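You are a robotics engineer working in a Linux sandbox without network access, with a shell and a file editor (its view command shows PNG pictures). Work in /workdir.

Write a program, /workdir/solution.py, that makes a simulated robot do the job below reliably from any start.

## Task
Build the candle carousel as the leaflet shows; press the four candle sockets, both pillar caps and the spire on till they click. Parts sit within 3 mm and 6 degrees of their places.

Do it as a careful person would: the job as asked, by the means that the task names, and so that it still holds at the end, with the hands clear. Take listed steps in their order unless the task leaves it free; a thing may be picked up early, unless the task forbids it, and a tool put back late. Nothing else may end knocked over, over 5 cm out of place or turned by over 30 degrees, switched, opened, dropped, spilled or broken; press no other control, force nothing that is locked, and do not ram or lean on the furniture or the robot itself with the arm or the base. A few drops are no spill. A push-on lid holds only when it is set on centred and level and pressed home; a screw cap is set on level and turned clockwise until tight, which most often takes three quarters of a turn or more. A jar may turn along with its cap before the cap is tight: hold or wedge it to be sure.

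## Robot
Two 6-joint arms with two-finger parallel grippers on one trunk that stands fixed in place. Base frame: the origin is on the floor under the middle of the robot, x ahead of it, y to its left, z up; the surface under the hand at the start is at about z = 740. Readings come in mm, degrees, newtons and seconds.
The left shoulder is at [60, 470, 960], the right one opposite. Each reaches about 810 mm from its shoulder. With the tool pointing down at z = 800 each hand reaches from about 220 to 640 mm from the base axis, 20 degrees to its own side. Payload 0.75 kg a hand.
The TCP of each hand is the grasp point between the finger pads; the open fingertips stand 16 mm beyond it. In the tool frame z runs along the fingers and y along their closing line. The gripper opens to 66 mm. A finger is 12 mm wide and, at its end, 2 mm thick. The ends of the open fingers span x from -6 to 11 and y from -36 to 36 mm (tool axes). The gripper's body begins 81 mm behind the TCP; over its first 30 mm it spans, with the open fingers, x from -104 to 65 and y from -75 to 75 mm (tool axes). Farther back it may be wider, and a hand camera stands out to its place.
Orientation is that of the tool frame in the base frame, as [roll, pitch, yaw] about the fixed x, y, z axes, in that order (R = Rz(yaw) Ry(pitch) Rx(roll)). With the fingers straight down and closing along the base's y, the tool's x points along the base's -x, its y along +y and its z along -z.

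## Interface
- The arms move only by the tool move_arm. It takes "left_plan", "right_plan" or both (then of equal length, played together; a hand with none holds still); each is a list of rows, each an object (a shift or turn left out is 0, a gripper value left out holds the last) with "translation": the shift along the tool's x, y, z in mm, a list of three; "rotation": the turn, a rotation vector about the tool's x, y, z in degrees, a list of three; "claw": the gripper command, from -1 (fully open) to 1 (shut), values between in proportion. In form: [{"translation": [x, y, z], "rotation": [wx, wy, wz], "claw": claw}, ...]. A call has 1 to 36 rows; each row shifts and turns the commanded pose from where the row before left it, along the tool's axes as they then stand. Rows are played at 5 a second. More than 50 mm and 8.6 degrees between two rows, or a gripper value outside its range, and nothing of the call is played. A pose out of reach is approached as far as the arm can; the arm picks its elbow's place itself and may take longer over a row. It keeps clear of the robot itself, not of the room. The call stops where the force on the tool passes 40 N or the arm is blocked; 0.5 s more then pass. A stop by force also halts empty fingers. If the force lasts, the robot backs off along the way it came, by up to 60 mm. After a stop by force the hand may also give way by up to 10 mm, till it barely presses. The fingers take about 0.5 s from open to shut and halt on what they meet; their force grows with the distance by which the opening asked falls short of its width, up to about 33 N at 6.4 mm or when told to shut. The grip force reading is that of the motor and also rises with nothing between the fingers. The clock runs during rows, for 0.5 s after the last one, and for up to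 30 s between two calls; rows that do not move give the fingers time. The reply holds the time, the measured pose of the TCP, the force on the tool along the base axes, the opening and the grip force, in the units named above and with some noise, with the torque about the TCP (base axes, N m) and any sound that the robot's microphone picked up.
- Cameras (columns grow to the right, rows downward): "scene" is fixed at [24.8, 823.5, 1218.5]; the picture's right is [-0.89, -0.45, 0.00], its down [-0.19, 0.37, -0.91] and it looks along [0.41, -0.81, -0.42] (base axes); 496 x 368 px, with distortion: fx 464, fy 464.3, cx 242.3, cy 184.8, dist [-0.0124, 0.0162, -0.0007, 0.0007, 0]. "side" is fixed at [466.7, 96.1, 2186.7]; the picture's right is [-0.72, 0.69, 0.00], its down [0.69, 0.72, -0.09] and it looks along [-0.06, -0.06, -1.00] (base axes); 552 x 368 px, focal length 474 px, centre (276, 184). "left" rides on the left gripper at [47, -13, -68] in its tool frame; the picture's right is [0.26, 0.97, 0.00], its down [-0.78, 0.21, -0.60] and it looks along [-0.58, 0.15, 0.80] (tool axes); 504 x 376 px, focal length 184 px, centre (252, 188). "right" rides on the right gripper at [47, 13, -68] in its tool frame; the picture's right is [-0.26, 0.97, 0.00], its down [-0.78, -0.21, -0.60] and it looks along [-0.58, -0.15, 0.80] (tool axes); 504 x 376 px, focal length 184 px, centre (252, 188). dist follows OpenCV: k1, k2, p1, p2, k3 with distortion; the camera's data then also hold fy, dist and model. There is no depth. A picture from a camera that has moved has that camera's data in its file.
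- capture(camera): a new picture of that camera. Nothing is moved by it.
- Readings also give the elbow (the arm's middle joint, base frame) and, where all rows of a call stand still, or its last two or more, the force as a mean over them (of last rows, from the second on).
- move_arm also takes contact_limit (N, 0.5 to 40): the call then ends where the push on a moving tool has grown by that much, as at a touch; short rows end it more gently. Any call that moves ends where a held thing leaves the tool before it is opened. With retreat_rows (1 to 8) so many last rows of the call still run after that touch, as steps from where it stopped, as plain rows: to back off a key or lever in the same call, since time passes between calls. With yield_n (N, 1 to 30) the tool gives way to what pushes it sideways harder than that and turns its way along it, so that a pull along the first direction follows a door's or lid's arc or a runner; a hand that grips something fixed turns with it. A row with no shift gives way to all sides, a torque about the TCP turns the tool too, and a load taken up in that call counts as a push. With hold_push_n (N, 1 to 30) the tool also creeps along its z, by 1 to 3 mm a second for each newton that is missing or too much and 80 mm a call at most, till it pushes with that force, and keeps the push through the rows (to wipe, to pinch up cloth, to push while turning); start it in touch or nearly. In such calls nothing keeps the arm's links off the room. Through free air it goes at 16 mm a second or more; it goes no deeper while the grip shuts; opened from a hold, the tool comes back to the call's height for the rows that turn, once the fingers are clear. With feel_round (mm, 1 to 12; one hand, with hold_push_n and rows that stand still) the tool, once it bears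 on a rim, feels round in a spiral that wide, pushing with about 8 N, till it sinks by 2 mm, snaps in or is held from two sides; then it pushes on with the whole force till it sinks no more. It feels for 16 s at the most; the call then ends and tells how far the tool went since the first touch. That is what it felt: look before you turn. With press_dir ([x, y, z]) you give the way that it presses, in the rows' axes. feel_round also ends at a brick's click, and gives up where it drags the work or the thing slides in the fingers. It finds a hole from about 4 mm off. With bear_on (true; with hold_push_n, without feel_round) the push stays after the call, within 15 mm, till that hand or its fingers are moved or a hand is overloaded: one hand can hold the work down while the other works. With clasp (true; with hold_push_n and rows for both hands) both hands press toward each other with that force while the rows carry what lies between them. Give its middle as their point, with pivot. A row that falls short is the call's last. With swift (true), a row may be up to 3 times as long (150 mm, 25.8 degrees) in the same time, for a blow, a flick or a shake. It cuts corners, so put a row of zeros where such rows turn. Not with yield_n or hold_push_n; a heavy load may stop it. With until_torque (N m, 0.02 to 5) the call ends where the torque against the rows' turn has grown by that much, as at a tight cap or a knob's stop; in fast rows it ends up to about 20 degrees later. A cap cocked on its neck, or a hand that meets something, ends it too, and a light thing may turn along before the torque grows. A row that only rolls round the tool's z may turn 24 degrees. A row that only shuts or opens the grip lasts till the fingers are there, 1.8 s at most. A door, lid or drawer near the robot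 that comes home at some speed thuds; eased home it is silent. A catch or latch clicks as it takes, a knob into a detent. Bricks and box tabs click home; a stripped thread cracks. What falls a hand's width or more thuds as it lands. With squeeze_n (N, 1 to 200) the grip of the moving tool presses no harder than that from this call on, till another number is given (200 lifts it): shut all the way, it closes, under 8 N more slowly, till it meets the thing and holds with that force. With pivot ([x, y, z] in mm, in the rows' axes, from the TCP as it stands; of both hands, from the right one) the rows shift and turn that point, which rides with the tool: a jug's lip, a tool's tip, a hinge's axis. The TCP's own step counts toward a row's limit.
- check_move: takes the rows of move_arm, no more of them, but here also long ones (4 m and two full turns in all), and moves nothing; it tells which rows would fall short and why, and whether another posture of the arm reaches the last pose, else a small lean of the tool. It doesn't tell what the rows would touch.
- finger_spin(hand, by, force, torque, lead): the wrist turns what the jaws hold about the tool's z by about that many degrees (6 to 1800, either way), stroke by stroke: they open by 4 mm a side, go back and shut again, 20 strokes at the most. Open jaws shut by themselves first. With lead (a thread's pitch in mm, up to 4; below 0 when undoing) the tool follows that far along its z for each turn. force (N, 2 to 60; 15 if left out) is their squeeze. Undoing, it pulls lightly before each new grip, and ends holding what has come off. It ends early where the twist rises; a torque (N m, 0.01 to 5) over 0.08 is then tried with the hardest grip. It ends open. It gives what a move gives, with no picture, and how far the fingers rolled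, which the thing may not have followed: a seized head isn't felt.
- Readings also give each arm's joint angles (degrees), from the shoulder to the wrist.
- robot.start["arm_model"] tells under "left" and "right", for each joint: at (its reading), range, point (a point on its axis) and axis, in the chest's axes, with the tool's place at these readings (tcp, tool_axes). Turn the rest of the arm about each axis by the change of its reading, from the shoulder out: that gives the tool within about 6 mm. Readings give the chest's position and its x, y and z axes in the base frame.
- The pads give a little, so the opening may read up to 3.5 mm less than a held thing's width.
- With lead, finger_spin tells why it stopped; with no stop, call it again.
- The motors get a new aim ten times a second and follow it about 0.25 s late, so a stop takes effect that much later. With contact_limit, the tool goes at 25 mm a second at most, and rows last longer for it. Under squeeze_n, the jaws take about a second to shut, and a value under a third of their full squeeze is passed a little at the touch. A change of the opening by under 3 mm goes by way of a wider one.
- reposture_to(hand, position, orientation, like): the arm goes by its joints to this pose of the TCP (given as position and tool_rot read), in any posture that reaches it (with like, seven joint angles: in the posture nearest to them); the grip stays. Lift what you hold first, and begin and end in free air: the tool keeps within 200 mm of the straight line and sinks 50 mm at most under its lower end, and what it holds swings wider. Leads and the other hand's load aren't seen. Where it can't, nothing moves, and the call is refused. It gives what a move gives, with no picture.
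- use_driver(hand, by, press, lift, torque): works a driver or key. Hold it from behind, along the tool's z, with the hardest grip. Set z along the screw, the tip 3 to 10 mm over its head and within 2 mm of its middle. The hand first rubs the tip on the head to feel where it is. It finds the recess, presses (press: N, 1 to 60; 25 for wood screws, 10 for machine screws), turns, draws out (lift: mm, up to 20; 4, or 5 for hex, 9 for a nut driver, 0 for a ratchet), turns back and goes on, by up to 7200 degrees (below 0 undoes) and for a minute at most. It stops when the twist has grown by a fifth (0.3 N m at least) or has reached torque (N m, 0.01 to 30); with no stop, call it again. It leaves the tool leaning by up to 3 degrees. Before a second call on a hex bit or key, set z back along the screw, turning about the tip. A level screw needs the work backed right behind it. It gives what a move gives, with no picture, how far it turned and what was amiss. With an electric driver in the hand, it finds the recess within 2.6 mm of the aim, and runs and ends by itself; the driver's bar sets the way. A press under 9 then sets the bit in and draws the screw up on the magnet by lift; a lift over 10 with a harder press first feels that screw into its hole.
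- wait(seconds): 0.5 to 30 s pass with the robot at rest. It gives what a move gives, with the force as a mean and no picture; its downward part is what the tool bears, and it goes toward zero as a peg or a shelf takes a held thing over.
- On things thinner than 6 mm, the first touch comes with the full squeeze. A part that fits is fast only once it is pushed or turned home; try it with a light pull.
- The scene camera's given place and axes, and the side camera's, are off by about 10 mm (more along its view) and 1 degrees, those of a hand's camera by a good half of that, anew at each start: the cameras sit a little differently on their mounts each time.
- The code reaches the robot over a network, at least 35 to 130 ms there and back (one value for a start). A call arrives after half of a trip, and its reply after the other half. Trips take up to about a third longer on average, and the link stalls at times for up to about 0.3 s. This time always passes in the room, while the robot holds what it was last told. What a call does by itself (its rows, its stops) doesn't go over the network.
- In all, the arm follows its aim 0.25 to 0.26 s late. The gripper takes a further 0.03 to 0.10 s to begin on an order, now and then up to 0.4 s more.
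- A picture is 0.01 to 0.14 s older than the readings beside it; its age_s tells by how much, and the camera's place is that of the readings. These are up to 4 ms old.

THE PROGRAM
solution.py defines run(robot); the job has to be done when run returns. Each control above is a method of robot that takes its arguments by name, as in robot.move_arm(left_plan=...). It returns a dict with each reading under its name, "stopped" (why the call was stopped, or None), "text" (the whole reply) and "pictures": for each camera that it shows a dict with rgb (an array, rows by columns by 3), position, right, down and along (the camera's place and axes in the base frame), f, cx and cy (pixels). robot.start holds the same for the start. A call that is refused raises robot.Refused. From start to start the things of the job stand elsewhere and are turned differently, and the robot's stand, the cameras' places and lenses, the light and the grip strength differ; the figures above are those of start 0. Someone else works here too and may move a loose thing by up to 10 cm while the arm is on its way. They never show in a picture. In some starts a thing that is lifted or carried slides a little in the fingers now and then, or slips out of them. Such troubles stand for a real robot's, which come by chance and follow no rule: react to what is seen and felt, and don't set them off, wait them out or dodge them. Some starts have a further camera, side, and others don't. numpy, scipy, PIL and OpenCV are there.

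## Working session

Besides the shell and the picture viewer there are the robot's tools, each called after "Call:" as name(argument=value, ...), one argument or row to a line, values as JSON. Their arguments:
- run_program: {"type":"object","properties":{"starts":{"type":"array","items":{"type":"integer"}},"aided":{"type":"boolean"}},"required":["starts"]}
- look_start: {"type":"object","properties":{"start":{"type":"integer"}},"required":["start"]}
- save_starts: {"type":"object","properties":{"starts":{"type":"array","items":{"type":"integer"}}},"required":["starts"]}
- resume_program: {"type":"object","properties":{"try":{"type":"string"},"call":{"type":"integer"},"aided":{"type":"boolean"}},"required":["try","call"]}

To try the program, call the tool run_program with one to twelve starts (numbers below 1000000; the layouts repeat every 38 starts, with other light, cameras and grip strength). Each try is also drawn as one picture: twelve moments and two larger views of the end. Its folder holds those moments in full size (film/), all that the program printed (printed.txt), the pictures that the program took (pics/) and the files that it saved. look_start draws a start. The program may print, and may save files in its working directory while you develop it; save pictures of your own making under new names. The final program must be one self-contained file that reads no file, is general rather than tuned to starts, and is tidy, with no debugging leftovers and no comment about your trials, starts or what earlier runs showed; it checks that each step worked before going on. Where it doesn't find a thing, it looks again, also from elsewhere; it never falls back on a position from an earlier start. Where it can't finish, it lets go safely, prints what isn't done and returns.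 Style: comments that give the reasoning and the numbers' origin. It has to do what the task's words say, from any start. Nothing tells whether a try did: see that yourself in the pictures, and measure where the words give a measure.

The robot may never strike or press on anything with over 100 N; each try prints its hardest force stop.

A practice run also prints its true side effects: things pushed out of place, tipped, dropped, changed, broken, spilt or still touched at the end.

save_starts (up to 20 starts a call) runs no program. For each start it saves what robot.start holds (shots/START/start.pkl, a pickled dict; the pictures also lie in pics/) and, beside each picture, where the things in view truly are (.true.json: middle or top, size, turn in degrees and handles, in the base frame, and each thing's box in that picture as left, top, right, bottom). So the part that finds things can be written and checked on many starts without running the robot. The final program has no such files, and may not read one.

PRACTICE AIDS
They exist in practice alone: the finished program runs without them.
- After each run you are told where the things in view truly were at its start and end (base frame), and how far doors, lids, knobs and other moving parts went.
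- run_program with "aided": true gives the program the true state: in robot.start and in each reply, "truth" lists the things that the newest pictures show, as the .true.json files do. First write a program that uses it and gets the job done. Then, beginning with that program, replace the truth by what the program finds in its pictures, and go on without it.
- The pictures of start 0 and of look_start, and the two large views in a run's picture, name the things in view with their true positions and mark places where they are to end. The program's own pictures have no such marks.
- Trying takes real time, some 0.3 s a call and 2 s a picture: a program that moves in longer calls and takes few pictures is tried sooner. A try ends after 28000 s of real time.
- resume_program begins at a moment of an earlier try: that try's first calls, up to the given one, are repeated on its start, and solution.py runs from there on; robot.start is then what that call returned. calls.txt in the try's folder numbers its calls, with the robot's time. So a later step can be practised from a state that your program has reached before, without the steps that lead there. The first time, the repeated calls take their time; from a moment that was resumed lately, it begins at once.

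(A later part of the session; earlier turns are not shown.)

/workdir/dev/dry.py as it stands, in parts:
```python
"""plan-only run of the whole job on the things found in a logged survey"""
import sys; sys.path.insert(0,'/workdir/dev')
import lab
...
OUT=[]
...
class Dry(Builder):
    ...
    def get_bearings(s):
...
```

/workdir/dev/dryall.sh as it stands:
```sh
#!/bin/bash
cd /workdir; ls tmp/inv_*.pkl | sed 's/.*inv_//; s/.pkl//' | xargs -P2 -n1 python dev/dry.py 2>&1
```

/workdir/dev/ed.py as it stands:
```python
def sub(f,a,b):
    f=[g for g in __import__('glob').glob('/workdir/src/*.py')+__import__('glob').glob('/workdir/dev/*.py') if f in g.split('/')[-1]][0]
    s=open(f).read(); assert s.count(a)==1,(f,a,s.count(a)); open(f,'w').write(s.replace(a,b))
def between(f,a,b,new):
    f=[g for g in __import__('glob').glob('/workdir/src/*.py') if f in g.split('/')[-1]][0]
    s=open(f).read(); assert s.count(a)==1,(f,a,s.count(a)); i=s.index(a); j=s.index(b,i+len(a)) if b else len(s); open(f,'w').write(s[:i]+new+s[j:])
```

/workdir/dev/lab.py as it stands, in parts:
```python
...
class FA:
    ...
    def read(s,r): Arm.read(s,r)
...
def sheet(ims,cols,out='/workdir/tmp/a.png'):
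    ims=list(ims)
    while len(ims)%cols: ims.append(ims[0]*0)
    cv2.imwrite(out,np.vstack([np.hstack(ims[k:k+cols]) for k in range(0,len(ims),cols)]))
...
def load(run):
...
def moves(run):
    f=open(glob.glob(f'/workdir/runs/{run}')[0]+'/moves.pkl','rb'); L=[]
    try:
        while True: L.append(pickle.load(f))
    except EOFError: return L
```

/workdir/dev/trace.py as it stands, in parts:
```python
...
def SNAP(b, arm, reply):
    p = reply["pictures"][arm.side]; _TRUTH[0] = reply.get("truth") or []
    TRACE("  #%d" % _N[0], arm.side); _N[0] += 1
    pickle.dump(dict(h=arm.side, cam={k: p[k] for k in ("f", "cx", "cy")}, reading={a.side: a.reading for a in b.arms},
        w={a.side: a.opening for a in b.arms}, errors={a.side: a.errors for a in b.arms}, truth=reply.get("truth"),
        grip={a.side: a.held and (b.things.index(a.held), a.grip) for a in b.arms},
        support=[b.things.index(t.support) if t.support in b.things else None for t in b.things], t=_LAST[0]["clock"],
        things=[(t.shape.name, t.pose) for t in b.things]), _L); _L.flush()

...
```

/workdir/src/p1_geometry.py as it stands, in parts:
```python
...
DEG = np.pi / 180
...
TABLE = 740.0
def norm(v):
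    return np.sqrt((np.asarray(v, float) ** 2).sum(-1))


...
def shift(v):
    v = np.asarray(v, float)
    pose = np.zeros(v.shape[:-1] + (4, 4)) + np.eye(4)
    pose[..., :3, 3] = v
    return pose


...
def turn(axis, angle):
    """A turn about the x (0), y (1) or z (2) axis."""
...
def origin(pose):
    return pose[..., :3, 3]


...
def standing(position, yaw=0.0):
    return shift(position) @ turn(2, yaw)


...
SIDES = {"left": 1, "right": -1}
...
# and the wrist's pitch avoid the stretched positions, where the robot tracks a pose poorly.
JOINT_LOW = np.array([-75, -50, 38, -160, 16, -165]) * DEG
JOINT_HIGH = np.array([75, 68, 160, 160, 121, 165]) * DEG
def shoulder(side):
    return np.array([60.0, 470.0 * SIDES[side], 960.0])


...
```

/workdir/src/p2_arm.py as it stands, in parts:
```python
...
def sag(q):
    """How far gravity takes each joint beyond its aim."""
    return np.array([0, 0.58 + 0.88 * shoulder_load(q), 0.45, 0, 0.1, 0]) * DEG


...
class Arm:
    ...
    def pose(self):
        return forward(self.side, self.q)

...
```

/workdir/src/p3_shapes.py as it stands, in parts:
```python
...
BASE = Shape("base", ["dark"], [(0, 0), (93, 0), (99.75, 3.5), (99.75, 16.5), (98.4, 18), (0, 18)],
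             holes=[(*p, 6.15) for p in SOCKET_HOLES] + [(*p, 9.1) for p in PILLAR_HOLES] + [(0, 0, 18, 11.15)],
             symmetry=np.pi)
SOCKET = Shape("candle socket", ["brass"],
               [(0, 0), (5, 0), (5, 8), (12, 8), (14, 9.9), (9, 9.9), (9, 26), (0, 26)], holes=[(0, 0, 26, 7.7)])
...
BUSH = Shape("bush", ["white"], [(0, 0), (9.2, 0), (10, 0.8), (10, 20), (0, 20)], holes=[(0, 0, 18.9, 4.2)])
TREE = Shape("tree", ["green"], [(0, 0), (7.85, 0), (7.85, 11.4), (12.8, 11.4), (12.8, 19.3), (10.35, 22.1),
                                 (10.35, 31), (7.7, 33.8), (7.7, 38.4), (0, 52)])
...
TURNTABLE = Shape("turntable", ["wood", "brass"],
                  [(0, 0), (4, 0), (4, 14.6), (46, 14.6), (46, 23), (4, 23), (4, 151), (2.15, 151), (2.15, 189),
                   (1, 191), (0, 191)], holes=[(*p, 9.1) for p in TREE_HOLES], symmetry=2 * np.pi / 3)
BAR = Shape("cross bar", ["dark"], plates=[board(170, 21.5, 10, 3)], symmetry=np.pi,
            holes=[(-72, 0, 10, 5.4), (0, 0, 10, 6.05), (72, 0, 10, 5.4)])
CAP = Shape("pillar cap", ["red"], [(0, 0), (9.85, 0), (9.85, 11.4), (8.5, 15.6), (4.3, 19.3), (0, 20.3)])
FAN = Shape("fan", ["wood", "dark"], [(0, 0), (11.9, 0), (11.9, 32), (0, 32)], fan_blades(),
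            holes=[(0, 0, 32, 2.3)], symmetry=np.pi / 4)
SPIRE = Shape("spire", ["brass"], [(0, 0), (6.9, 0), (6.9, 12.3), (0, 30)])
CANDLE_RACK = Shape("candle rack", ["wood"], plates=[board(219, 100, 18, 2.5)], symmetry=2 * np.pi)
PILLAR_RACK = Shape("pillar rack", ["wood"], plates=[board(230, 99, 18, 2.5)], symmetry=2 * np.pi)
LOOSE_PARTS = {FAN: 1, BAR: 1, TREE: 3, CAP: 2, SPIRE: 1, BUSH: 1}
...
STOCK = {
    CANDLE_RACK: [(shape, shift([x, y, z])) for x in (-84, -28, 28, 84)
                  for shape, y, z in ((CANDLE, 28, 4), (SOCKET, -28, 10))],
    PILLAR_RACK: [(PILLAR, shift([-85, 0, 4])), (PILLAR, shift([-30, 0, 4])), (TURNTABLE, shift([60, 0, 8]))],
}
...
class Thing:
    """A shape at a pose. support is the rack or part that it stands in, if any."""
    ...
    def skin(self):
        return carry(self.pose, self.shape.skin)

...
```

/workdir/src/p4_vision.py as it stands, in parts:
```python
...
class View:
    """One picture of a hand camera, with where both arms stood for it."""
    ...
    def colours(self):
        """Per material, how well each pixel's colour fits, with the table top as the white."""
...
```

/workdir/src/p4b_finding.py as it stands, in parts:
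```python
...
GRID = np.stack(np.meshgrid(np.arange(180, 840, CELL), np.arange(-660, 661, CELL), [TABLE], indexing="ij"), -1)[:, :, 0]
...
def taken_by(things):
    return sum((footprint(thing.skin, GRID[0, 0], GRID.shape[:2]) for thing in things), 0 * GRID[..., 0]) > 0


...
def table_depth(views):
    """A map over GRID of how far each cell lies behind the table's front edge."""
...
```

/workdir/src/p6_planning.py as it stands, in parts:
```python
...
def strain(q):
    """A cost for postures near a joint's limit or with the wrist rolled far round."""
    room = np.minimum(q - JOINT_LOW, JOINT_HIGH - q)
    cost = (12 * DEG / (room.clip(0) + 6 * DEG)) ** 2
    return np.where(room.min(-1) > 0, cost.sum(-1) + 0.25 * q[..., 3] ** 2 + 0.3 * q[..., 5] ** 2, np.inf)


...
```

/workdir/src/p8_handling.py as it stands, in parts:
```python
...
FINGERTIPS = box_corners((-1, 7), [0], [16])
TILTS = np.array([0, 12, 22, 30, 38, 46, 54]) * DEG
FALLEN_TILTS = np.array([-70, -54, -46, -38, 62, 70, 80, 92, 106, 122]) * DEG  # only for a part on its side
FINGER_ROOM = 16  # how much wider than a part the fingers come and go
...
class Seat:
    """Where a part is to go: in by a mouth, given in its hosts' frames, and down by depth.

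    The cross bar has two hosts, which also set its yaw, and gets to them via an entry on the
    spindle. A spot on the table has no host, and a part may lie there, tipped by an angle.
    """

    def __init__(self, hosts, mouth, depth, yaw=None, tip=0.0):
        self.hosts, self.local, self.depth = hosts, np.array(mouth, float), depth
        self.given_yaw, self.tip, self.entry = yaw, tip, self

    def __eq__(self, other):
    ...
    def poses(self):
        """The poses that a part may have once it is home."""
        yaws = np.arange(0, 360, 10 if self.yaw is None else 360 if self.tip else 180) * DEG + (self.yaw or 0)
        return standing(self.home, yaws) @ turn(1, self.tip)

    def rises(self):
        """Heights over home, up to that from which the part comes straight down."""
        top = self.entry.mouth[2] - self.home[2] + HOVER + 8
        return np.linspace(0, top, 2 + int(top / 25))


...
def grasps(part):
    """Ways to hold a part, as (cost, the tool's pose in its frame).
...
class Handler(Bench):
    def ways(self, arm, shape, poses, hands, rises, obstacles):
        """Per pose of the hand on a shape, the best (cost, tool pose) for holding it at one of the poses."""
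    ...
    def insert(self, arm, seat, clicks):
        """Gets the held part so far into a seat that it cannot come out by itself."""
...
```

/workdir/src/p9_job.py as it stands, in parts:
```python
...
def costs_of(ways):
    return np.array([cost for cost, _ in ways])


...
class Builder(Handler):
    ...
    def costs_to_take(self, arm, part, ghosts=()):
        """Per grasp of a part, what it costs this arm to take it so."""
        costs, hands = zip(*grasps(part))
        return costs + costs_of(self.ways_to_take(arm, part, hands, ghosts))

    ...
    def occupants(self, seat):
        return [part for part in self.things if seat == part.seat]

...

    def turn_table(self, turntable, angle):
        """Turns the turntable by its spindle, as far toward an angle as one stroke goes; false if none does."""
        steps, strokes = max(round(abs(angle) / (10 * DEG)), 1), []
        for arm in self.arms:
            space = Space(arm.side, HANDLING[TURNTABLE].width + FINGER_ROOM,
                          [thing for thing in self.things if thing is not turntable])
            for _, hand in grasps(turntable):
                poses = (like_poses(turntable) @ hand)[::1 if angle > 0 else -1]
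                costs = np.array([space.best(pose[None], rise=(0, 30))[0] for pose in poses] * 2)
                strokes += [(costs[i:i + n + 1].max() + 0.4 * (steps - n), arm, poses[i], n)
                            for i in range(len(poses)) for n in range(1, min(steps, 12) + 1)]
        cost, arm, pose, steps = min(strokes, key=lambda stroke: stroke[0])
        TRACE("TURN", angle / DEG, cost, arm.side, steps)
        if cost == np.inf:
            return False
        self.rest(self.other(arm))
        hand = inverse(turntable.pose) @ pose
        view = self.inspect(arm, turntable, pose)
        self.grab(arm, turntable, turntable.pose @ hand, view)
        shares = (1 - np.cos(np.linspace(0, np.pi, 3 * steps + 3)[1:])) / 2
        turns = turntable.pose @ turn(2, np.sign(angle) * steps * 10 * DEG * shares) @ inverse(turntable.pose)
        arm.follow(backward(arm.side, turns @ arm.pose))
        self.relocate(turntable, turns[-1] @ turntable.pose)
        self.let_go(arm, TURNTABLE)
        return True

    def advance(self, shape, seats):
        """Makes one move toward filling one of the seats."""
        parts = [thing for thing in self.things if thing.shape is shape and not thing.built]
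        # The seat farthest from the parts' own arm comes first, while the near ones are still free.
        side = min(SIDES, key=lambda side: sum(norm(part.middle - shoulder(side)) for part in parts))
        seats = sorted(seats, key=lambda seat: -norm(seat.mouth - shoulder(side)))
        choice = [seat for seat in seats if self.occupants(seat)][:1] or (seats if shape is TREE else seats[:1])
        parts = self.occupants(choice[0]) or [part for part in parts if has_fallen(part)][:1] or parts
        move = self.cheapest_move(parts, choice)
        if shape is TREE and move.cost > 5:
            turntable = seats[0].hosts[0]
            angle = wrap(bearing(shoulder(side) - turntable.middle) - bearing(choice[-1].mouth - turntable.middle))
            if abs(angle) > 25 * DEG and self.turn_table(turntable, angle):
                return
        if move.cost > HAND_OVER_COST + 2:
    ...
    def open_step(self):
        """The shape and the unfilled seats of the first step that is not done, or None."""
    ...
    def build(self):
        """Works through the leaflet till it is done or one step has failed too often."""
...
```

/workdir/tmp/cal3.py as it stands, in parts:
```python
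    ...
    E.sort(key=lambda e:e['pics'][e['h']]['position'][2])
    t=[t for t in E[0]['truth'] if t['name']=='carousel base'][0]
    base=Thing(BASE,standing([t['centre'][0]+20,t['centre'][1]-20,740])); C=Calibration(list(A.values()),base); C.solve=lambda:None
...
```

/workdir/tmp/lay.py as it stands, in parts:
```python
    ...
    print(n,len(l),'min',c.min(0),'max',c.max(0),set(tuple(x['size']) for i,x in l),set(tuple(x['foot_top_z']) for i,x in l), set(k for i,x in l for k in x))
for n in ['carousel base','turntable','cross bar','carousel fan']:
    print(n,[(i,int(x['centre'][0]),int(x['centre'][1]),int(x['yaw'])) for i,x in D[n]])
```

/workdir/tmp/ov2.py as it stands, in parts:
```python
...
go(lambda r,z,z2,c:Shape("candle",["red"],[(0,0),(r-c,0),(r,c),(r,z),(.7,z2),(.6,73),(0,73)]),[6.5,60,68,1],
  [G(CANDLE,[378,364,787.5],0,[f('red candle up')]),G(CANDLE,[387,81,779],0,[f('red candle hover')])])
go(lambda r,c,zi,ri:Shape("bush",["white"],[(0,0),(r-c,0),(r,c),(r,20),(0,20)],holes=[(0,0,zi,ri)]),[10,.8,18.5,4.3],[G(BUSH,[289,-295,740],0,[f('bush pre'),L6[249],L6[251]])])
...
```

```bash
cd /workdir && cat > dev/synth.py <<'EOF'
import sys; sys.path.insert(0,'/workdir/dev')
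from lab import *
import json
for s in range(38):
    TT={}
    for f in glob.glob(f'/workdir/shots/{s}/pics/*.true.json'):
        for t in json.load(open(f))['things']: TT[t['name'],tuple(t['centre'])]=t
    by=lambda n:[t for t in TT.values() if t['name']==n]
    P=lambda t:np.r_[t['centre'][:2],TABLE]
    try:
        b=by('carousel base')[0]; T=[Thing(BASE,standing(P(b),b['yaw']*DEG))]
        c=by('red candle'); assert len(c)==4
        rack=Thing(CANDLE_RACK,standing(np.mean([P(t) for t in c],0),c[0]['yaw']*DEG)@shift([0,-28,0]))
        t=by('turntable')[0]; r2=Thing(PILLAR_RACK,standing(P(t),t['yaw']*DEG)@shift([-60,0,0]))
        for r in rack,r2: T+=[r]+[Thing(sh,r.pose@sl,r) for sh,sl in STOCK[r.shape]]
        T[-1].pose=T[-1].pose@turn(2,30*DEG)
        for n,sh in (('spindle bush',BUSH),('wooden tree',TREE),('cross bar',BAR),('carousel fan',FAN)): T+=[Thing(sh,standing(P(t),t['yaw']*DEG)) for t in by(n)]
        for k,t in TT.items():
            if 'cap' in k[0]: T.append(Thing(CAP,standing(P(t))))
            if 'spire' in k[0]: T.append(Thing(SPIRE,standing(P(t))))
    except Exception as e: print(s,'bad',repr(e)); continue
    st=pickle.load(open(f'/workdir/shots/{s}/start.pkl','rb')); A={x:FA(x) for x in SIDES}
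    for a in A.values(): a.read(st)
    depth=table_depth([View(A[x],st['pictures'][x],list(A.values())) for x in SIDES])
    rng=np.random.default_rng(s)
    for sh,n in LOOSE_PARTS.items():
        while sum(t.shape is sh for t in T)<n:
            ok=(depth>30)&(cv2.dilate(taken_by(T).astype(np.uint8),np.ones((21,21)))==0)&(np.minimum(*(norm((GRID-shoulder(x))[...,:2]) for x in SIDES))<660)&(abs(GRID[...,1])<450)
            T.append(Thing(sh,shift(rng.choice(GRID[ok]))))
    print(s,'edge %.0f'%(GRID[0,165,0]-depth[0,165]),'minx %.0f'%min(t.skin[:,0].min() for t in T),end='; ')
    pickle.dump(([(t.shape.name,t.pose,T.index(t.support) if t.support else None) for t in T],depth),open(f'/workdir/tmp/inv_syn_{s}.pkl','wb'))
EOF
python dev/synth.py; time dev/dryall.sh > tmp/d1.txt; cat tmp/d1.txt | sed 's/| cpu/|/'
```

```text
0 edge 228 minx 253; 1 edge 240 minx 270; 2 edge 340 minx 377; 3 edge 248 minx 258; 4 edge 252 minx 271; 5 edge 284 minx 308; 6 edge 292 minx 304; 7 edge 332 minx 375; 8 edge 288 minx 308; 9 edge 268 minx 267; 10 edge 292 minx 315; 11 edge 284 minx 284; 12 edge 296 minx 308; 13 edge 300 minx 327; 14 edge 272 minx 267; 15 edge 204 minx 225; 16 edge 256 minx 263; 17 edge 244 minx 262; 18 edge 240 minx 276; 19 edge 260 minx 263; 20 edge 300 minx 331; 21 edge 260 minx 276; 22 edge 236 minx 254; 23 edge 232 minx 263; 24 edge 240 minx 268; 25 edge 340 minx 359; 26 edge 400 minx 258; 27 edge 264 minx 279; 28 edge 228 minx 266; 29 edge 276 minx 301; 30 edge 260 minx 275; 31 edge 260 minx 319; 32 edge 260 minx 317; 33 edge 288 minx 313; 34 edge 264 minx 259; 35 edge 300 minx 327; 36 edge 232 minx 264; 37 edge 228 minx 255; start3 (488,12)->(452,4) y77 socR5 socL3 socL3 socL2 busR2 turR1 treL4 treR5 turn110/-109 treR5 pilR6 pilR1 canR5 canL6 canL2 canL2 barR3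 capL1 capR2 fanL2 spiR3 | 16 rows 961s
start7 (602,71)->(452,36) y-88 aside:tre1 aside:spi1 aside:cap1 socL3 socL2 socL2 socL2 busR2 turR1 treR4 treL4 treR4 pilR5 pilR1 canL1~ canL3 canL2~ canR3 canL39 canL3 barR3 capR2 capL1 fanL1 spiR2 | 17 rows 1086s
0 (442,23)->(396,-4) y178 socL4 socL3 socL2 socL2 busR3 turR1 treL4 treR5 treR5 pilR2 pilR1 canR6 canL6 canL2 canL2 barR3 capR2 capL1 fanL1 spiR2 | 17 rows 917s
1 (470,-70)->(380,-4) y-87 socL3 socL2 socL2 socL2 busR3 turR1 view194/5.3 treL4 treR5 treR5 pilR4 pilR1 canR8 canL2 canL2 canL2 barR4 capL2 capL1 fanL1 spiR1 | 18 rows 924s
10 (552,92)->(412,4) y-93 aside:tre1 aside:tre1 socL4 socL3 socL2 socL2 busR2 turR1 treL4 treR4 treR4 pilR4 pilR2 canL2~ canL3 canL3~ canR4 canL3~ canL4 FAIL no hand can bring a candle to its place | 17 rows 836s
11 (526,81)->(404,12) y-89 aside:cap1 aside:bar2 socL3 socL3 socL2 socL2 busR2 turR1 treL5 treR5 turn120/136 treL5 pilR4 pilR2 canL2~ canL4 canL2~ canR4 canL11 canL3 barR2 capL1 capR2 fanL1 spiR1 | 19 rows 1091s
12 (549,13)->(412,4) y-104 aside:cap1 socL3 socL2 socL2 socL2 busR1 turR1 treR4 treL4 treR5 pilR5 pilR1 canL1~ canL3 canL2~ canL4 canL3~ canL5 FAIL no hand can bring a candle to its place | 13 rows 749s
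13 (555,79)->(420,4) y-91 aside:tre1 aside:bus1 aside:bar2 socL3 socL2 socL2 socL2 busR2 turR1 treR4 treR5 turn120/133 treR5 pilR4 pilR2 canL1~ canL3 canL2~ canR3 FAIL no hand can bring a candle to its place | 15 rows 781s
14 (478,30)->(388,28) y-90 aside:tre1 socL3 socL2 socL2 socL2 busR3 turR1 view204/2.7 treL4 turn90/-94 treL5 FAIL no hand can bring a tree to its place | 9 rows 432s
16 (531,51)->(380,4) y3 aside:tre1 aside:tre2 socL3 socL3 socL2 socL3 busR1 turR1 view247/2.7 treL4 treR5 treR5 pilR2 pilR1 canL2~ canL3 canL8~ canR3 FAIL no hand can bring a candle to its place | 16 rows 756s
15 (446,80)->(380,20) y-98 socL3 socL3 socL3 socL3 busR2 turR1 treR4 treL4 turn30/27 treR5 pilL4 pilR1 canL2~ canL3 canL3~ canR4 canL10 canL2 barR6 capR2 capL1 fanL2 spiL1 | 20 rows 1030s
18 (455,124)->(428,4) y-89 aside:spi1 aside:cap1 socL5 socL3 socL3 socL2 busR2 turR1 treL4 treR5 turn120/158 turn40/38 treL5 pilR3 pilR1 canL2~ canL3 canL3~ canR3 FAIL no hand can bring a candle to its place | 14 rows 807s
17 (480,113)->(380,12) y-90 aside:tre1 aside:tre1 socL3 socL3 socL2 socL2 busR2 turR1 treL4 treR4 turn90/-86 treL5 pilR3 pilR1 canL2~ canL4 canL3~ canR4 canL12 canL2 barR2 capL2 capR1 fanL1 spiL2 | 18 rows 1090s
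2 (566,-95)->(460,-44) y-91 aside:spi1 aside:cap1 socR3 socL3 socL2 socL2 busR1 turR1 view231/2.7 treR4 treR5 turn120/127 FAIL no hand can bring a tree to its place | 7 rows 462s
19 (412,-28)->(388,-12) y-175 socR3 socL3 socL2 socL2 busR2 turR1 view200/2.7 treR5 treR5 turn120/125 treR5 pilR2 pilR1 canR2 canR5 canL1 canL2 barR3 capL2 capL2 fanL1 spiR2 | 16 rows 911s
20 (434,87)->(420,4) y-17 aside:tre7 aside:bar1 socL4 socL3 socL3 socL2 busR1 turR1 treL4 treR4 treR5 pilR1 pilR2 canL4~ canR3 canL2~ canL3 FAIL no hand can bring a candle to its place | 13 rows 744s
21 (522,83)->(380,4) y-105 aside:tre1 aside:bus1 socL3 socL2 socL2 socL2 busL1 turR1 treR4 turn50/46 treR5 turn120/116 treR5 pilR3 pilR1 canL1~ canL3 canL2~ canL4 canL3~ canL4 FAIL no hand can bring a candle to its place | 18 rows 908s
22 (524,35)->(444,4) y-99 socL5 socL2 socL3 socL2 busR2 turR1 treL4 treR4 treR5 pilR5 pilR1 canL1~ canL3 canL2~ canL3 FAIL no hand can bring a candle to its place | 12 rows 653s
23 (508,33)->(380,4) y-97 aside:bar2 socL3 socL2 socL2 socL2 busR2 turR1 treR4 treR5 turn120/126 treR6 pilR4 pilR1 canR7 canL2 canL2 canL2 barL2 capR3 capR2 fanL1 spiL2 | 18 rows 975s
24 (518,32)->(380,4) y80 aside:bar2 socL3 socL3 socL2 socL2 busR2 turR1 treR5 treR5 turn120/126 treR24 pilR3 pilR1 canR6 canL2 canL3 canL2 barL2 capR3 capR2 fanL1 spiR1 | 19 rows 985s
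25 (612,89)->(460,4) y9 aside:tre1 aside:cap1 socL4 socL3 socL2 socL2 busR1 turR2 treR4 turn120/-120 treR4 turn120/-120 treR4 pilR3 pilR4 canL1~ canL3 canL9~ canR3 FAIL no hand can bring a candle to its place | 12 rows 779s
26 (546,-67)->(524,-4) y-90 aside:fan1 socR2 socR3 socL3 socL2 busR3 turR2 treL3 treR4 turn90/-134 turn40/-44 treR6 pilR5 pilR1 canR6 canL2 canL6 canL1 barR6~ barR5 capL5 capL1 fanL3 spiR2 | 17 rows 1067s
27 (573,80)->(380,4) y177 aside:tre1 aside:tre1 socL3 socL2 socL2 socL2 busR1 turR1 treR4 treR5 turn120/136 treR8 pilR1 pilR2 canL6~ canR3 canL1~ canL3 FAIL no hand can bring a candle to its place | 14 rows 772s
28 (474,1)->(396,-4) y-92 socR3 socL2 socL2 socL2 busR1 turR1 treL5 treR5 turn110/-105 treL5 pilR3 pilR1 canR6 canL2 canL3 canL2 barR2 capL2 capL1 fanL2 spiR3 | 16 rows 956s
29 (519,-67)->(428,-52) y-93 aside:cap1 socR2 socL3 socL2 socL2 busR2 turR1 treR4 treR5 turn120/129 treR5 pilR2 pilR1 canR6 canL3 canL4 canL2 barR2 capR1 capL1 fanL2 spiL3 | 16 rows 950s
3 (493,9)->(452,-4) y-104 socR5 socL3 socL3 socL2 busR2 turR1 treL4 treR4 treR5 pilR5 pilR1 canR5 canL6 canL3 canL2 barR3 capL1 capR2 fanL2 spiR2 | 15 rows 922s
30 (529,161)->(380,36) y-178 socL3 socL3 socL2 socL2 busR2 turR1 treL4 treR4 treR5 pilR2 pilR2 canL8 canL4 canL2 canL2 barL4 capR3 capR3 fanL1 spiR1 | 15 rows 936s
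32 (538,56)->(428,4) y8 socL4 socL3 socL2 socL2 busR2 turR1 treR4 treR4 turn120/152 treR4 pilR2 pilR2 canL1~ canL3 canL9~ canR3 FAIL no hand can bring a candle to its place | 12 rows 687s
31 (569,49)->(380,4) y6 aside:tre1 aside:cap2 socL3 socL2 socL2 socL2 busR1 turR1 treL4 treR4 turn100/-96 treL4 pilR2 pilR2 canL1~ canL3 canL8~ canR3 FAIL no hand can bring a candle to its place | 24 rows 779s
33 (487,-18)->(404,-20) y-89 aside:tre1 socR3 socL3 socL2 socL2 busR1 turR1 view209/2.7 treL4 treR5 FAIL no hand can bring a tree to its place | 8 rows 403s
35 (580,145)->(468,-4) y96 aside:tre1 aside:bar3 socL6 socL3 socL3 socL2 busR1 turR1 treL4 treR4 treR5 pilR4 pilR3 canL2~ canL3 canL3~ canR3 FAIL no hand can bring a candle to its place | 13 rows 738s
34 (508,8)->(388,4) y-87 aside:tre1 aside:spi1 socR3 socL2 socL2 socL2 busR1 turR1 treR4 treR5 turn120/126 treR5 pilR4 pilR1 canR5 canL2 canL2 canL2 barR3 capL3 capR2 fanL1 spiL2 | 17 rows 1022s
37 (515,48)->(420,12) y-84 aside:tre1 socL4 socL3 socL2 socL2 busR2 turR1 treL4 treR5 turn120/-116 treR5 pilR4 pilR1 canR4 canL3 canL3 canL2 barR3 capL2 capL2 fanL1 spiL1 | 17 rows 996s
36 (478,30)->(388,4) y-90 aside:bus1 socL4 socL3 socL3 socL2 busR1 turR1 view192/2.7 treL4 treR5 turn100/-96 treL7 pilR3 pilR1 canL2~ canL4 canL3~ canR4 canL11 canL2 barR3 capL2 capR2 fanL1 spiL2 | 19 rows 1071s
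4 (393,28)->(393,28) y-89 socL3 socL2 socL2 socL2 busR2 turR1 treL4 treR5 turn90/-93 treL5 pilR5 pilR1 canL8 canL2 canL2 canL2 barR3 capL1 capR2 fanL1 spiL1 | 15 rows 909s
5 (549,61)->(412,4) y-85 aside:tre1 aside:bar2 socL3 socL3 socL2 socL2 busR1 turR1 view191/3.3 treR4 treL4 treR5 pilR3 pilR1 canL2~ canL4 canL3~ canR3 canL27 canL3 barR2 capL3 capL1 fanL1 spiR7 | 18 rows 1059s
6 (556,120)->(412,4) y-73 aside:tre1 aside:tre1 aside:spi2 socL3 socL3 socL2 socL2 busR5 turR1 view195/2.7 treL4 treR4 treR5 pilR3 pilR2 canL6 canL3 canL2 canL2 barR4 capR2 capR1 fanL1 spiR2 | 15 rows 1011s
7 (603,75)->(452,36) y-88 aside:tre1 aside:spi2 socL3 socL2 socL2 socL2 busR2 turR1 treL4 treR4 turn110/-107 treR4 pilR5 pilR1 canL1~ canL3 canL2~ canR3 FAIL no hand can bring a candle to its place | 12 rows 779s
9 (480,-7)->(444,-4) y-87 socL4 socL3 socL2 socL2 busR3 turR1 treL5 treR5 turn110/-109 treR5 pilR4 pilR1 canL2~ canL3 canL3~ canR3 FAIL no hand can bring a candle to its place | 11 rows 714s
8 (534,96)->(436,4) y-90 aside:tre1 aside:spi2 aside:cap1 aside:bus1 socL4 socL3 socL2 socL2 busL2 turR1 view172/3.3 treR4 treR5 turn110/-178 treR4 pilR3 pilR2 canL2~ canL3 canL3~ canR3 FAIL no hand can bring a candle to its place | 13 rows 831s
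real	5m14.171s
user	10m21.112s
sys	0m1.831s
```

```bash
cd /workdir && cat > tmp/dd.py <<'EOF'
import sys; sys.path.insert(0,'/workdir/dev')
from dry import *
for run in sys.argv[1:]:
  d=Dry(run)
  try: d.build()
  except GiveUp as e:
    shape,seats=d.open_step(); print(run,' '.join(OUT[-6:]))
    for t in d.things:
        if t.built: print(t.shape.name[-6:],origin(t.pose)[:2].round(),end=' ')
    print()
    parts=[t for t in d.things if t.shape is shape and not t.built]; hands=np.array([h for _,h in grasps(parts[0])])
    for arm in d.arms:
        for p in parts: print(arm.side,'take',origin(p.pose),d.costs_to_take(arm,p))
        for s in seats: print(arm.side,'put',s.mouth,costs_of(d.ways(arm,shape,s.poses(),hands,s.rises(),d.things)))
EOF
python tmp/dd.py syn_7 syn_16 syn_14 syn_33
```

```text
syn_7 pilR5 pilR1 canL1~ canL3 canL2~ canR3
candle [386.  89.] socket [504. -21.] socket [386.  89.] socket [500.  93.] candle [390. -25.] socket [390. -25.] pillar [443. 106.] pillar [448. -38.] ntable [445.  34.] bush [445.  34.] tree [425.  10.] tree [435.  64.] tree [476.  29.] 
left take [474.86 407.57 744.  ] [1.23 0.72 1.14 1.61 2.15 2.77 3.57]
left take [465.14 352.43 744.  ] [1.24 0.73 1.13 1.61 2.15 2.75 3.54]
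left put [504.17 -20.72 776.  ] [inf inf inf inf inf inf inf]
left put [500.19  93.2  776.  ] [3.75 2.76 3.03 1.3  1.42 1.68 1.97]
right take [474.86 407.57 744.  ] [inf inf inf inf inf inf inf]
right take [465.14 352.43 744.  ] [inf inf inf inf inf inf inf]
right put [504.17 -20.72 776.  ] [ inf  inf  inf 2.97 1.76 1.85 2.06]
right put [500.19  93.2  776.  ] [inf inf inf inf inf inf inf]
syn_16 pilR2 pilR1 canL2~ canL3 canL8~ canR3
socket [313.  56.] socket [427.  62.] candle [319. -58.] socket [319. -58.] candle [313.  56.] socket [433. -52.] pillar [301.  -2.] pillar [445.   6.] ntable [373.   2.] bush [373.   2.] tree [349. -18.] tree [403.  -9.] tree [368.  33.] 
left take [343.41 452.72 744.  ] [1.42 1.57 1.94 2.32 2.83 3.53 4.49]
left take [353.14 397.57 744.  ] [1.38 1.43 1.81 2.2  2.75 3.42 4.33]
left put [427.25  61.82 776.  ] [0.73 0.49 0.53 0.94 1.38 1.75 2.03]
left put [433.21 -52.01 776.  ] [inf inf inf inf inf inf inf]
right take [343.41 452.72 744.  ] [inf inf inf inf inf inf inf]
right take [353.14 397.57 744.  ] [inf inf inf inf inf inf inf]
right put [427.25  61.82 776.  ] [inf inf inf inf inf inf inf]
right put [433.21 -52.01 776.  ] [1.01 0.52 0.52 0.88 1.34 1.72 2.01]
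syn_14 busR3 turR1 view204/2.7 treL4 turn90/-94 treL5
socket [324.  85.] socket [438.  85.] socket [324. -29.] socket [438. -29.] ntable [381.  28.] bush [381.  28.] tree [361.  52.] tree [412.  33.] 
left take [634.  -8. 740.] [inf inf inf inf inf inf inf]
left put [370.33  -1.47 780.  ] [ inf  inf  inf  inf 9.34 3.67 6.65]
right take [634.  -8. 740.] [inf inf inf inf inf inf inf]
right put [370.33  -1.47 780.  ] [ inf  inf  inf  inf 2.45 1.77 2.07]
syn_33 socL2 busR1 turR1 view209/2.7 treL4 treR5
socket [339.  36.] socket [453.  38.] socket [341. -78.] socket [455. -76.] ntable [397. -20.] bush [397. -20.] tree [386.   9.] tree [428. -26.] 
left take [ 676. -122.  740.] [inf inf inf inf inf inf inf]
left put [376.95 -44.07 780.  ] [ inf  inf  inf  inf 9.18 3.39 5.56]
right take [ 676. -122.  740.] [inf inf inf inf inf inf inf]
right put [376.95 -44.07 780.  ] [ inf  inf  inf  inf 3.62 1.94 2.38]
```

```bash
cd /workdir && grep -n "JOINT_LOW =\|JOINT_HIGH =" tmp/src_ctx4/*.py; python - <<'EOF'
import sys; sys.path.insert(0,'/workdir/dev')
from lab import *
st=pickle.load(open('shots/0/start.pkl','rb')); print([j['range'] for j in st['arm_model']['left']['joints']] if 'joints' in st['arm_model']['left'] else st['arm_model']['left'])
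R=[]
for s in (0,12,20,3,5,7):
    for i,m in enumerate(moves(f'014_start{s}')):
        q=m['reading']; 
        if m['aims'][-1][2]<46*DEG or m['aims'][-1][4]<24*DEG:
            R.append((s,i,m['by'],m['by2'],(m['aims'][-1]/DEG).round(0),((m['aims'][-1]+sag(q)-q)/DEG).round(1)))
print(len(R))
for r in R:
    if r[2]=='follow': print(*r)
EOF
```

```text
tmp/src_ctx4/p1_geometry.py:120:JOINT_LOW = np.array([-150, -50, 33, -160, 16, -165]) * DEG
tmp/src_ctx4/p1_geometry.py:121:JOINT_HIGH = np.array([150, 68, 160, 160, 121, 165]) * DEG
{'at': [53.84, 25.35, 0.0, 63.8, 0.03, 91.85, 53.62], 'range': [[-175.0, 175.0], [-104.0, 70.0], [0.0, 0.0], [2.0, 178.0], [-175.0, 175.0], [-105.0, 126.0], [-175.0, 175.0]], 'point': [[60.0, 470.0, -48.0], [60.0, 470.0, 0.0], [60.0, 470.0, 0.0], [167.5, 322.8, 245.6], [285.5, 161.4, 248.6], [344.5, 80.6, 250.0], [343.4, 82.1, 145.3]], 'axis': [[0.0, 0.0, -1.0], [0.8074, 0.59, 0.0], [0.0, 0.0, 0.0], [0.8074, 0.59, 0.0], [-0.59, 0.8073, -0.0148], [0.8074, 0.59, -0.0005], [0.0107, -0.0138, 0.9998]], 'slides': [False, False, False, False, False, False, False], 'tcp': [342.5, 83.4, 50.3], 'tool_axes': [[-0.9999, 0.003, 0.01], [0.0032, 0.9999, 0.0138], [-0.0099, 0.0138, -0.9999]]}
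270
0 53 follow travel [-51.  60.  45.  -0.  57.   8.] [-0.1  1.6 -0.8 -0.   0.6  0. ]
0 55 follow line_up [-50.  60.  44.  -4.  57.  10.] [ 0.1  1.  -0.5  0.1 -0.1 -0.3]
0 71 follow rise [-50.  56.  44.  -4.  58.   9.] [ 0.1 -0.8 -0.9  0.3  0.5 -0.3]
0 105 follow line_up [-60.  60.  41.  -1.  81.  -1.] [-0.1  1.  -0.1 -0.1  0.  -0.1]
0 106 follow rise [-60.  56.  38.  -1.  85.  -1.] [-0.1 -1.4  0.2 -0.2  0.1 -0.1]
0 111 follow travel [-61.  59.  45.   1.  77.  68.] [-0.1  0.8  0.7 -0.2 -0.5 -0.1]
0 113 follow rise [-61.  55.  42.   1.  82.  69.] [-0.2 -1.5  0.4 -0.  -0.3  0. ]
0 116 follow travel [ 34.  41.  46.  17.  79. -27.] [-2.9  8.1 -7.7  1.2  1.3 -3.2]
12 41 follow draw_base [-60.  42.  86.  37.  23. -57.] [-0.1 -0.6  0.9  0.7 -0.7 -0.6]
12 42 follow draw_base [-59.  42.  87.  38.  23. -58.] [ 0.1 -1.   1.   0.7 -0.4 -0.8]
12 93 follow rise [-54.  57.  46.   0.  47.  -1.] [-0.2 -1.6  1.2  0.1 -0.9 -0.2]
12 295 follow travel [ 64.  24. 103. -22.  22.  23.] [-0.1  0.7 -0.5 -0.2  0.2  0.3]
12 639 follow grab [ 28.  20. 131. -26.  21.  71.] [ 0.2  0.4  0.6 -0.1 -0.2  0.1]
20 28 follow travel [56. 38. 76. 11. 24. -7.] [-0.3 -0.9  0.5  0.9 -0.6 -1.1]
20 32 follow travel [ 46.  59.  58. -65.  20.  75.] [-0.1  1.1 -0.5 -0.3 -0.6  0.4]
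20 33 follow grab [ 47.  62.  57. -68.  19.  79.] [ 0.   1.  -0.6  0.4 -0.6 -0.3]
20 40 follow rise [ 46.  56.  59. -63.  20.  74.] [-0.1 -0.9  0.1 -0.5  0.3  0.5]
20 234 follow line_up [ 57.  58.  46. -10.  65.  45.] [ 12.4  19.6 -14.2  -0.   -5.4  10.7]
20 235 follow line_up [ 57.  58.  46. -10.  66.  48.] [ 12.5  20.  -14.5  -0.1  -5.1  10.9]
20 236 follow line_up [ 57.  59.  45. -10.  67.  50.] [ 12.4  19.9 -14.7   0.1  -5.   10.6]
20 253 follow line_up [ 58.  61.  41. -11.  71.  59.] [  3.9   9.3 -12.8  -0.1   2.4   2.2]
20 254 follow line_up [ 58.  61.  41. -11.  70.  61.] [  3.9   9.3 -12.9  -0.2   2.5   2.2]
20 255 follow line_up [ 58.  61.  41. -12.  71.  62.] [  4.    9.1 -12.5  -0.3   2.    2.2]
20 256 follow line_up [ 58.  61.  40. -11.  71.  63.] [  3.9   9.3 -13.3   0.    2.6   2.3]
20 257 follow line_up [ 58.  61.  39. -11.  72.  64.] [  3.9   9.  -12.6  -0.1   2.1   2.1]
20 262 follow line_up [ 58.  62.  38. -11.  73.  67.] [18.3  4.6  0.9 -0.5 -9.4 19.9]
20 263 follow line_up [ 58.  62.  37. -11.  74.  67.] [16.9  4.6 -2.4  1.  -6.6 18.1]
20 264 follow line_up [ 58.  63.  35. -11.  75.  68.] [18.7  3.5 -1.9  1.9 -6.2 20.5]
20 265 follow line_up [ 58.  63.  37. -11.  74.  67.] [16.   3.2 -3.6  2.5 -4.4 16.5]
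20 266 follow line_up [ 58.  60.  41. -11.  70.  68.] [19.3 -0.8  2.8  3.9 -9.  20.7]
20 272 follow line_up [ 58.  62.  38. -10.  73.  67.] [ 10.3  -3.    5.5   5.1 -10.6  12.2]
20 273 follow line_up [ 58.  61.  39. -11.  73.  67.] [ 15.2  -3.5   4.9   9.3 -11.4  15.4]
20 274 follow line_up [ 58.  63.  36. -11.  75.  67.] [12.9 -0.2 -2.9  8.  -4.   9.7]
20 275 follow line_up [ 58.  65.  31. -12.  78.  70.] [15.7  1.  -5.8 10.9 -0.8 12.7]
20 276 follow line_up [ 61.  61.  41. -22.  71.  79.] [16.7  0.9 -5.7  3.5  0.1 16.5]
20 281 follow rise [ 42.  61.  37. -28.  79.  55.] [ 0.2 -3.8 -0.7  0.5  3.2 -1.7]
3 24 follow travel [-44.  47.  45.  -6.  56.  71.] [-0.1  1.1 -0.8 -0.   0.2  0.1]
3 29 follow travel [ 69.  54.  46. -50.  84.  74.] [ 0.1  1.1 -0.7 -0.6  0.3  0.4]
3 221 follow rise [-45.  42.  80. -29.  23.  44.] [ 0.2 -0.8  0.  -0.3  0.5  0.2]
3 395 follow travel [-56.  27. 102.  -6.  18. -24.] [ 0.1  3.2  0.7 -2.5 -3.6  2.7]
3 429 follow travel [67. 62. 40. -3. 38.  1.] [-0.2  1.7 -1.1  0.3  0.5 -0.2]
3 430 follow grab [68. 63. 42. -2. 35.  1.] [-0.1  1.2 -0.3  0.8 -0.1 -0.8]
3 435 follow rise [68. 59. 38. -2. 41.  1.] [-0.1 -0.9 -0.5  0.6 -0.1 -0.6]
3 464 follow travel [-32.  61.  38. -38.  73.  85.] [-0.2  2.7  1.2 -0.9 -1.7  1.9]
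3 478 follow rise [-31.  60.  35. -38.  74.  84.] [ 0.1  0.3  1.8 -0.9 -2.1  1.9]
3 482 follow line_up [-32.  63.  35. -37.  74.  82.] [ 0.1  2.7  1.1 -1.2 -1.4  2.1]
3 497 follow rise [-32.  61.  35. -36.  74.  82.] [ 0.2  0.4  1.5 -0.8 -1.7  1.8]
3 543 follow travel [ 50.  20. 105.  -0.  21.  22.] [-0.3 -0.4  0.2  1.  -0.1 -1.3]
3 561 follow travel [ 37.  20. 127.  45.  24. -94.] [-0.3  1.1  0.3  0.7  0.2 -0.8]
3 562 follow grab [  36.   24.  126.   51.   22. -100.] [-0.6  2.  -0.6  0.6  0.1 -1.5]
3 571 follow travel [ 39.  19. 129.  47.  22. -93.] [ 0.2  0.7  0.7  0.5 -0.5 -0.1]
3 572 follow grab [  39.   23.  129.   54.   19. -100.] [ 0.1  0.9  0.5  0.8 -0.1 -0.7]
3 576 follow rise [ 39.  16. 130.  45.  23. -91.] [ 0.  -0.4  0.3 -0.4  0.6  0.4]
3 680 follow travel [-51.  38.  44.   1.  71.  -3.] [ 0.3 -3.8  8.3 -0.4 -6.4  0.1]
3 737 follow travel [-57.   7. 106.  17.  21. -12.] [ 0.4  1.7  2.2  2.4 -4.6 -2.3]
5 27 follow travel [ 53.  54.  46. -19.  41.  56.] [ 0.1  0.9 -0.4 -0.   0.  -0.1]
5 76 follow line_up [-48.  60.  46.  -4.  35.   2.] [ 0.2  1.2 -0.1 -0.2  0.   0.1]
5 84 follow rise [-48.  61.  45.  -3.  36.   2.] [ 0.2  1.2 -0.6  0.2  0.2 -0.2]
5 135 follow line_up [-60.  61.  40.   7.  61. -13.] [ 0.   1.3 -0.6  0.2 -0.  -0.3]
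5 136 follow line_up [-57.  76.  10.  -0.  86.  -9.] [ 0.3 12.7 -8.5 -0.   3.2 -0.1]
5 137 follow rise [-58.  63.  10.  -0.  90.  -8.] [ 0.1 -0.9 -0.3 -0.  -0.2 -0. ]
5 140 follow rise [-57.  60.  11.  -1.  93.  -8.] [ 0.1  2.2 -5.   0.   2.2  0.2]
5 141 follow rise [-57.  57.  10.  -1.  97.  -8.] [ 0.1  2.1 -6.5 -0.   3.2 -0.2]
7 27 follow travel [ 54.  61.  40. -37.  43.  35.] [ 0.1  1.2 -0.8 -0.3 -0.1  0.4]
7 29 follow travel [ 43.  54.  56.  21.  23. -23.] [-0.1  0.6  0.8  0.7 -0.8 -0.4]
7 138 follow travel [-46.  60.  45.  -4.  46.   7.] [-0.1  0.5  0.7  0.  -0.6  0.3]
7 141 follow line_up [-46.  61.  44.  -3.  48.   7.] [ 0.2  0.4  1.1 -0.2 -1.   0.3]
7 433 follow rise [ 62.  55.  46. -37.  47.  62.] [-0.2 -1.5  0.5 -0.1 -0.1  0.1]
7 541 follow travel [ 33.  59.  42.  42.  65. -81.] [-0.2  1.4 -0.6  0.2  0.4  0. ]
7 544 follow line_up [ 32.  59.  42.  44.  65. -82.] [-0.2  1.2 -0.1  0.5 -0.1 -0.2]
7 553 follow rise [ 33.  57.  42.  43.  66. -81.] [-0.1 -1.  -0.3  0.3  0.3 -0.2]
7 740 follow rise [45. 44. 43.  3. 76.  4.] [-0.1 -0.2 -0.7  0.2  0.2 -0.3]
7 750 follow line_up [44. 46. 41.  5. 79.  3.] [-0.4 -0.4 -0.6  0.2  0.3 -0.3]
7 759 follow rise [45. 45. 41.  5. 78.  4.] [ 0.1 -0.9  0.4  0.2 -0.4  0.1]
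7 760 follow line_up [44. 50. 34.  5. 85.  4.] [-0.2 -0.1 -1.   0.3  0.5 -0.2]
7 770 follow rise [44. 50. 35.  5. 83.  4.] [-0.2  1.2 -0.7  0.2  0.4 -0.1]
7 772 follow rise [44. 52. 26.  5. 91.  4.] [-0.2  1.2 -0.8  0.3  0.5 -0.1]
7 774 follow travel [45. 48. 37.  2. 83. 25.] [-0.1  0.2 -1.6  0.1  0.9 -0.2]
7 789 follow rise [45. 44. 42.  2. 81. 24.] [-0.1 -0.1 -1.1 -0.   0.5 -0.4]
```

```bash
cd /workdir && python - <<'EOF'
import sys; sys.path.insert(0,'dev')
from ed import *
sub('p9',"choice = [seat for seat in seats if self.occupants(seat)][:1] or (seats if shape is TREE else seats[:1])","choice = ([seat for seat in seats if self.occupants(seat)][:1] or seats) if shape is TREE else seats[:1]")
sub('p1',"JOINT_LOW = np.array([-75, -50, 38, -160, 16, -165]) * DEG","JOINT_LOW = np.array([-75, -50, 28, -160, 13, -165]) * DEG")
sub('p6',"    cost = (12 * DEG / (room.clip(0) + 6 * DEG)) ** 2","    cost = (np.array([12, 12, 24, 12, 15, 12]) * DEG / (room.clip(0) + 6 * DEG)) ** 2")
sub('p8',"TILTS = np.array([0, 12, 22, 30, 38, 46, 54]) * DEG","TILTS = np.array([0, 12, 22, 30, 38, 46, 54, 62]) * DEG")
sub('p8',"[-70, -54, -46, -38, 62, 70, 80, 92, 106, 122]","[-70, -54, -46, -38, 70, 80, 92, 106, 122]")
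EOF
python tmp/dd.py syn_14 syn_33 syn_2; python - <<'EOF'
import sys; sys.path.insert(0,'/workdir/dev')
from lab import *
import matplotlib; matplotlib.use('Agg')
EOF
cat tmp/lay.py | head -30
```

```text
syn_33 busR2 turR1 view209/2.7 treL5 treR5 turn120/-117
socket [339.  36.] socket [453.  38.] socket [341. -78.] socket [455. -76.] ntable [397. -20.] bush [397. -20.] tree [428. -26.] tree [386.   9.] 
left take [ 676. -122.  740.] [inf inf inf inf inf inf inf inf]
left put [376.95 -44.07 780.  ] [ inf  inf  inf  inf 9.28 3.59 5.23 8.69]
right take [ 676. -122.  740.] [inf inf inf inf inf inf inf inf]
right put [376.95 -44.07 780.  ] [ inf  inf  inf  inf 3.67 2.07 2.51 2.9 ]
import json,collections,numpy as np
D=collections.defaultdict(list)
for i in range(38):
    t=json.load(open(f'shots/{i}/pics/000_scene.true.json'))['things']
    for x in t: D[x['name']].append((i,x))
for n,l in D.items():
    c=np.array([x['centre'] for i,x in l]); 
    print(n,len(l),'min',c.min(0),'max',c.max(0),set(tuple(x['size']) for i,x in l),set(tuple(x['foot_top_z']) for i,x in l), set(k for i,x in l for k in x))
for n in ['carousel base','turntable','cross bar','carousel fan']:
    print(n,[(i,int(x['centre'][0]),int(x['centre'][1]),int(x['yaw'])) for i,x in D[n]])Traceback (most recent call last):
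  File "<stdin>", line 3, in <module>
ModuleNotFoundError: No module named 'matplotlib'
```

```bash
cd /workdir && cat >> dev/lab.py <<'EOF'
def plan_view(things,text='',s=.6):
    im=np.full((int(620*s),int(1200*s),3),255,np.uint8)
    for t in things:
        p=t.skin; u=np.c_[600-p[:,1],820-p[:,0]]*s
        cv2.polylines(im,[cv2.convexHull(u.astype(np.int32))],True,dict(red=(0,0,220),green=(0,140,0),brass=(0,160,200),wood=(80,130,170),dark=(20,40,80),white=(200,120,120))[t.shape.colours[0]],1)
    cv2.putText(im,text,(4,14),0,.5,(0,0,0)); im[-1]=0; im[:,-1]=0; return im
EOF
python - <<'EOF'
import sys; sys.path.insert(0,'/workdir/dev')
from dry import *
ims=[]
for s in range(38):
    d=Dry(f'syn_{s}'); d.get_bearings()
    bad=[]
    for t in d.things:
        if t.shape in (TREE,BUSH,BAR,FAN,SOCKET,TURNTABLE):
            c=min(d.costs_to_take(a,t).min() for a in d.arms)
            if c>4: bad.append('%s(%.0f,%.0f):%.0f'%(t.shape.name[-4:],*origin(t.pose)[:2],c))
    if bad: print(s,bad)
    if bad: ims.append(plan_view(d.things,str(s)+' '+' '.join(bad),.42))
sheet(ims[:9],3)
EOF
```

```text
2 ['tree(705,-117):inf']
14 ['tree(634,-8):inf']
20 ['tree(606,-13):5']
24 ['tree(656,-178):5']
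27 ['tree(689,-182):inf']
33 ['tree(676,-122):inf']
36 ['tree(619,5):5']
```

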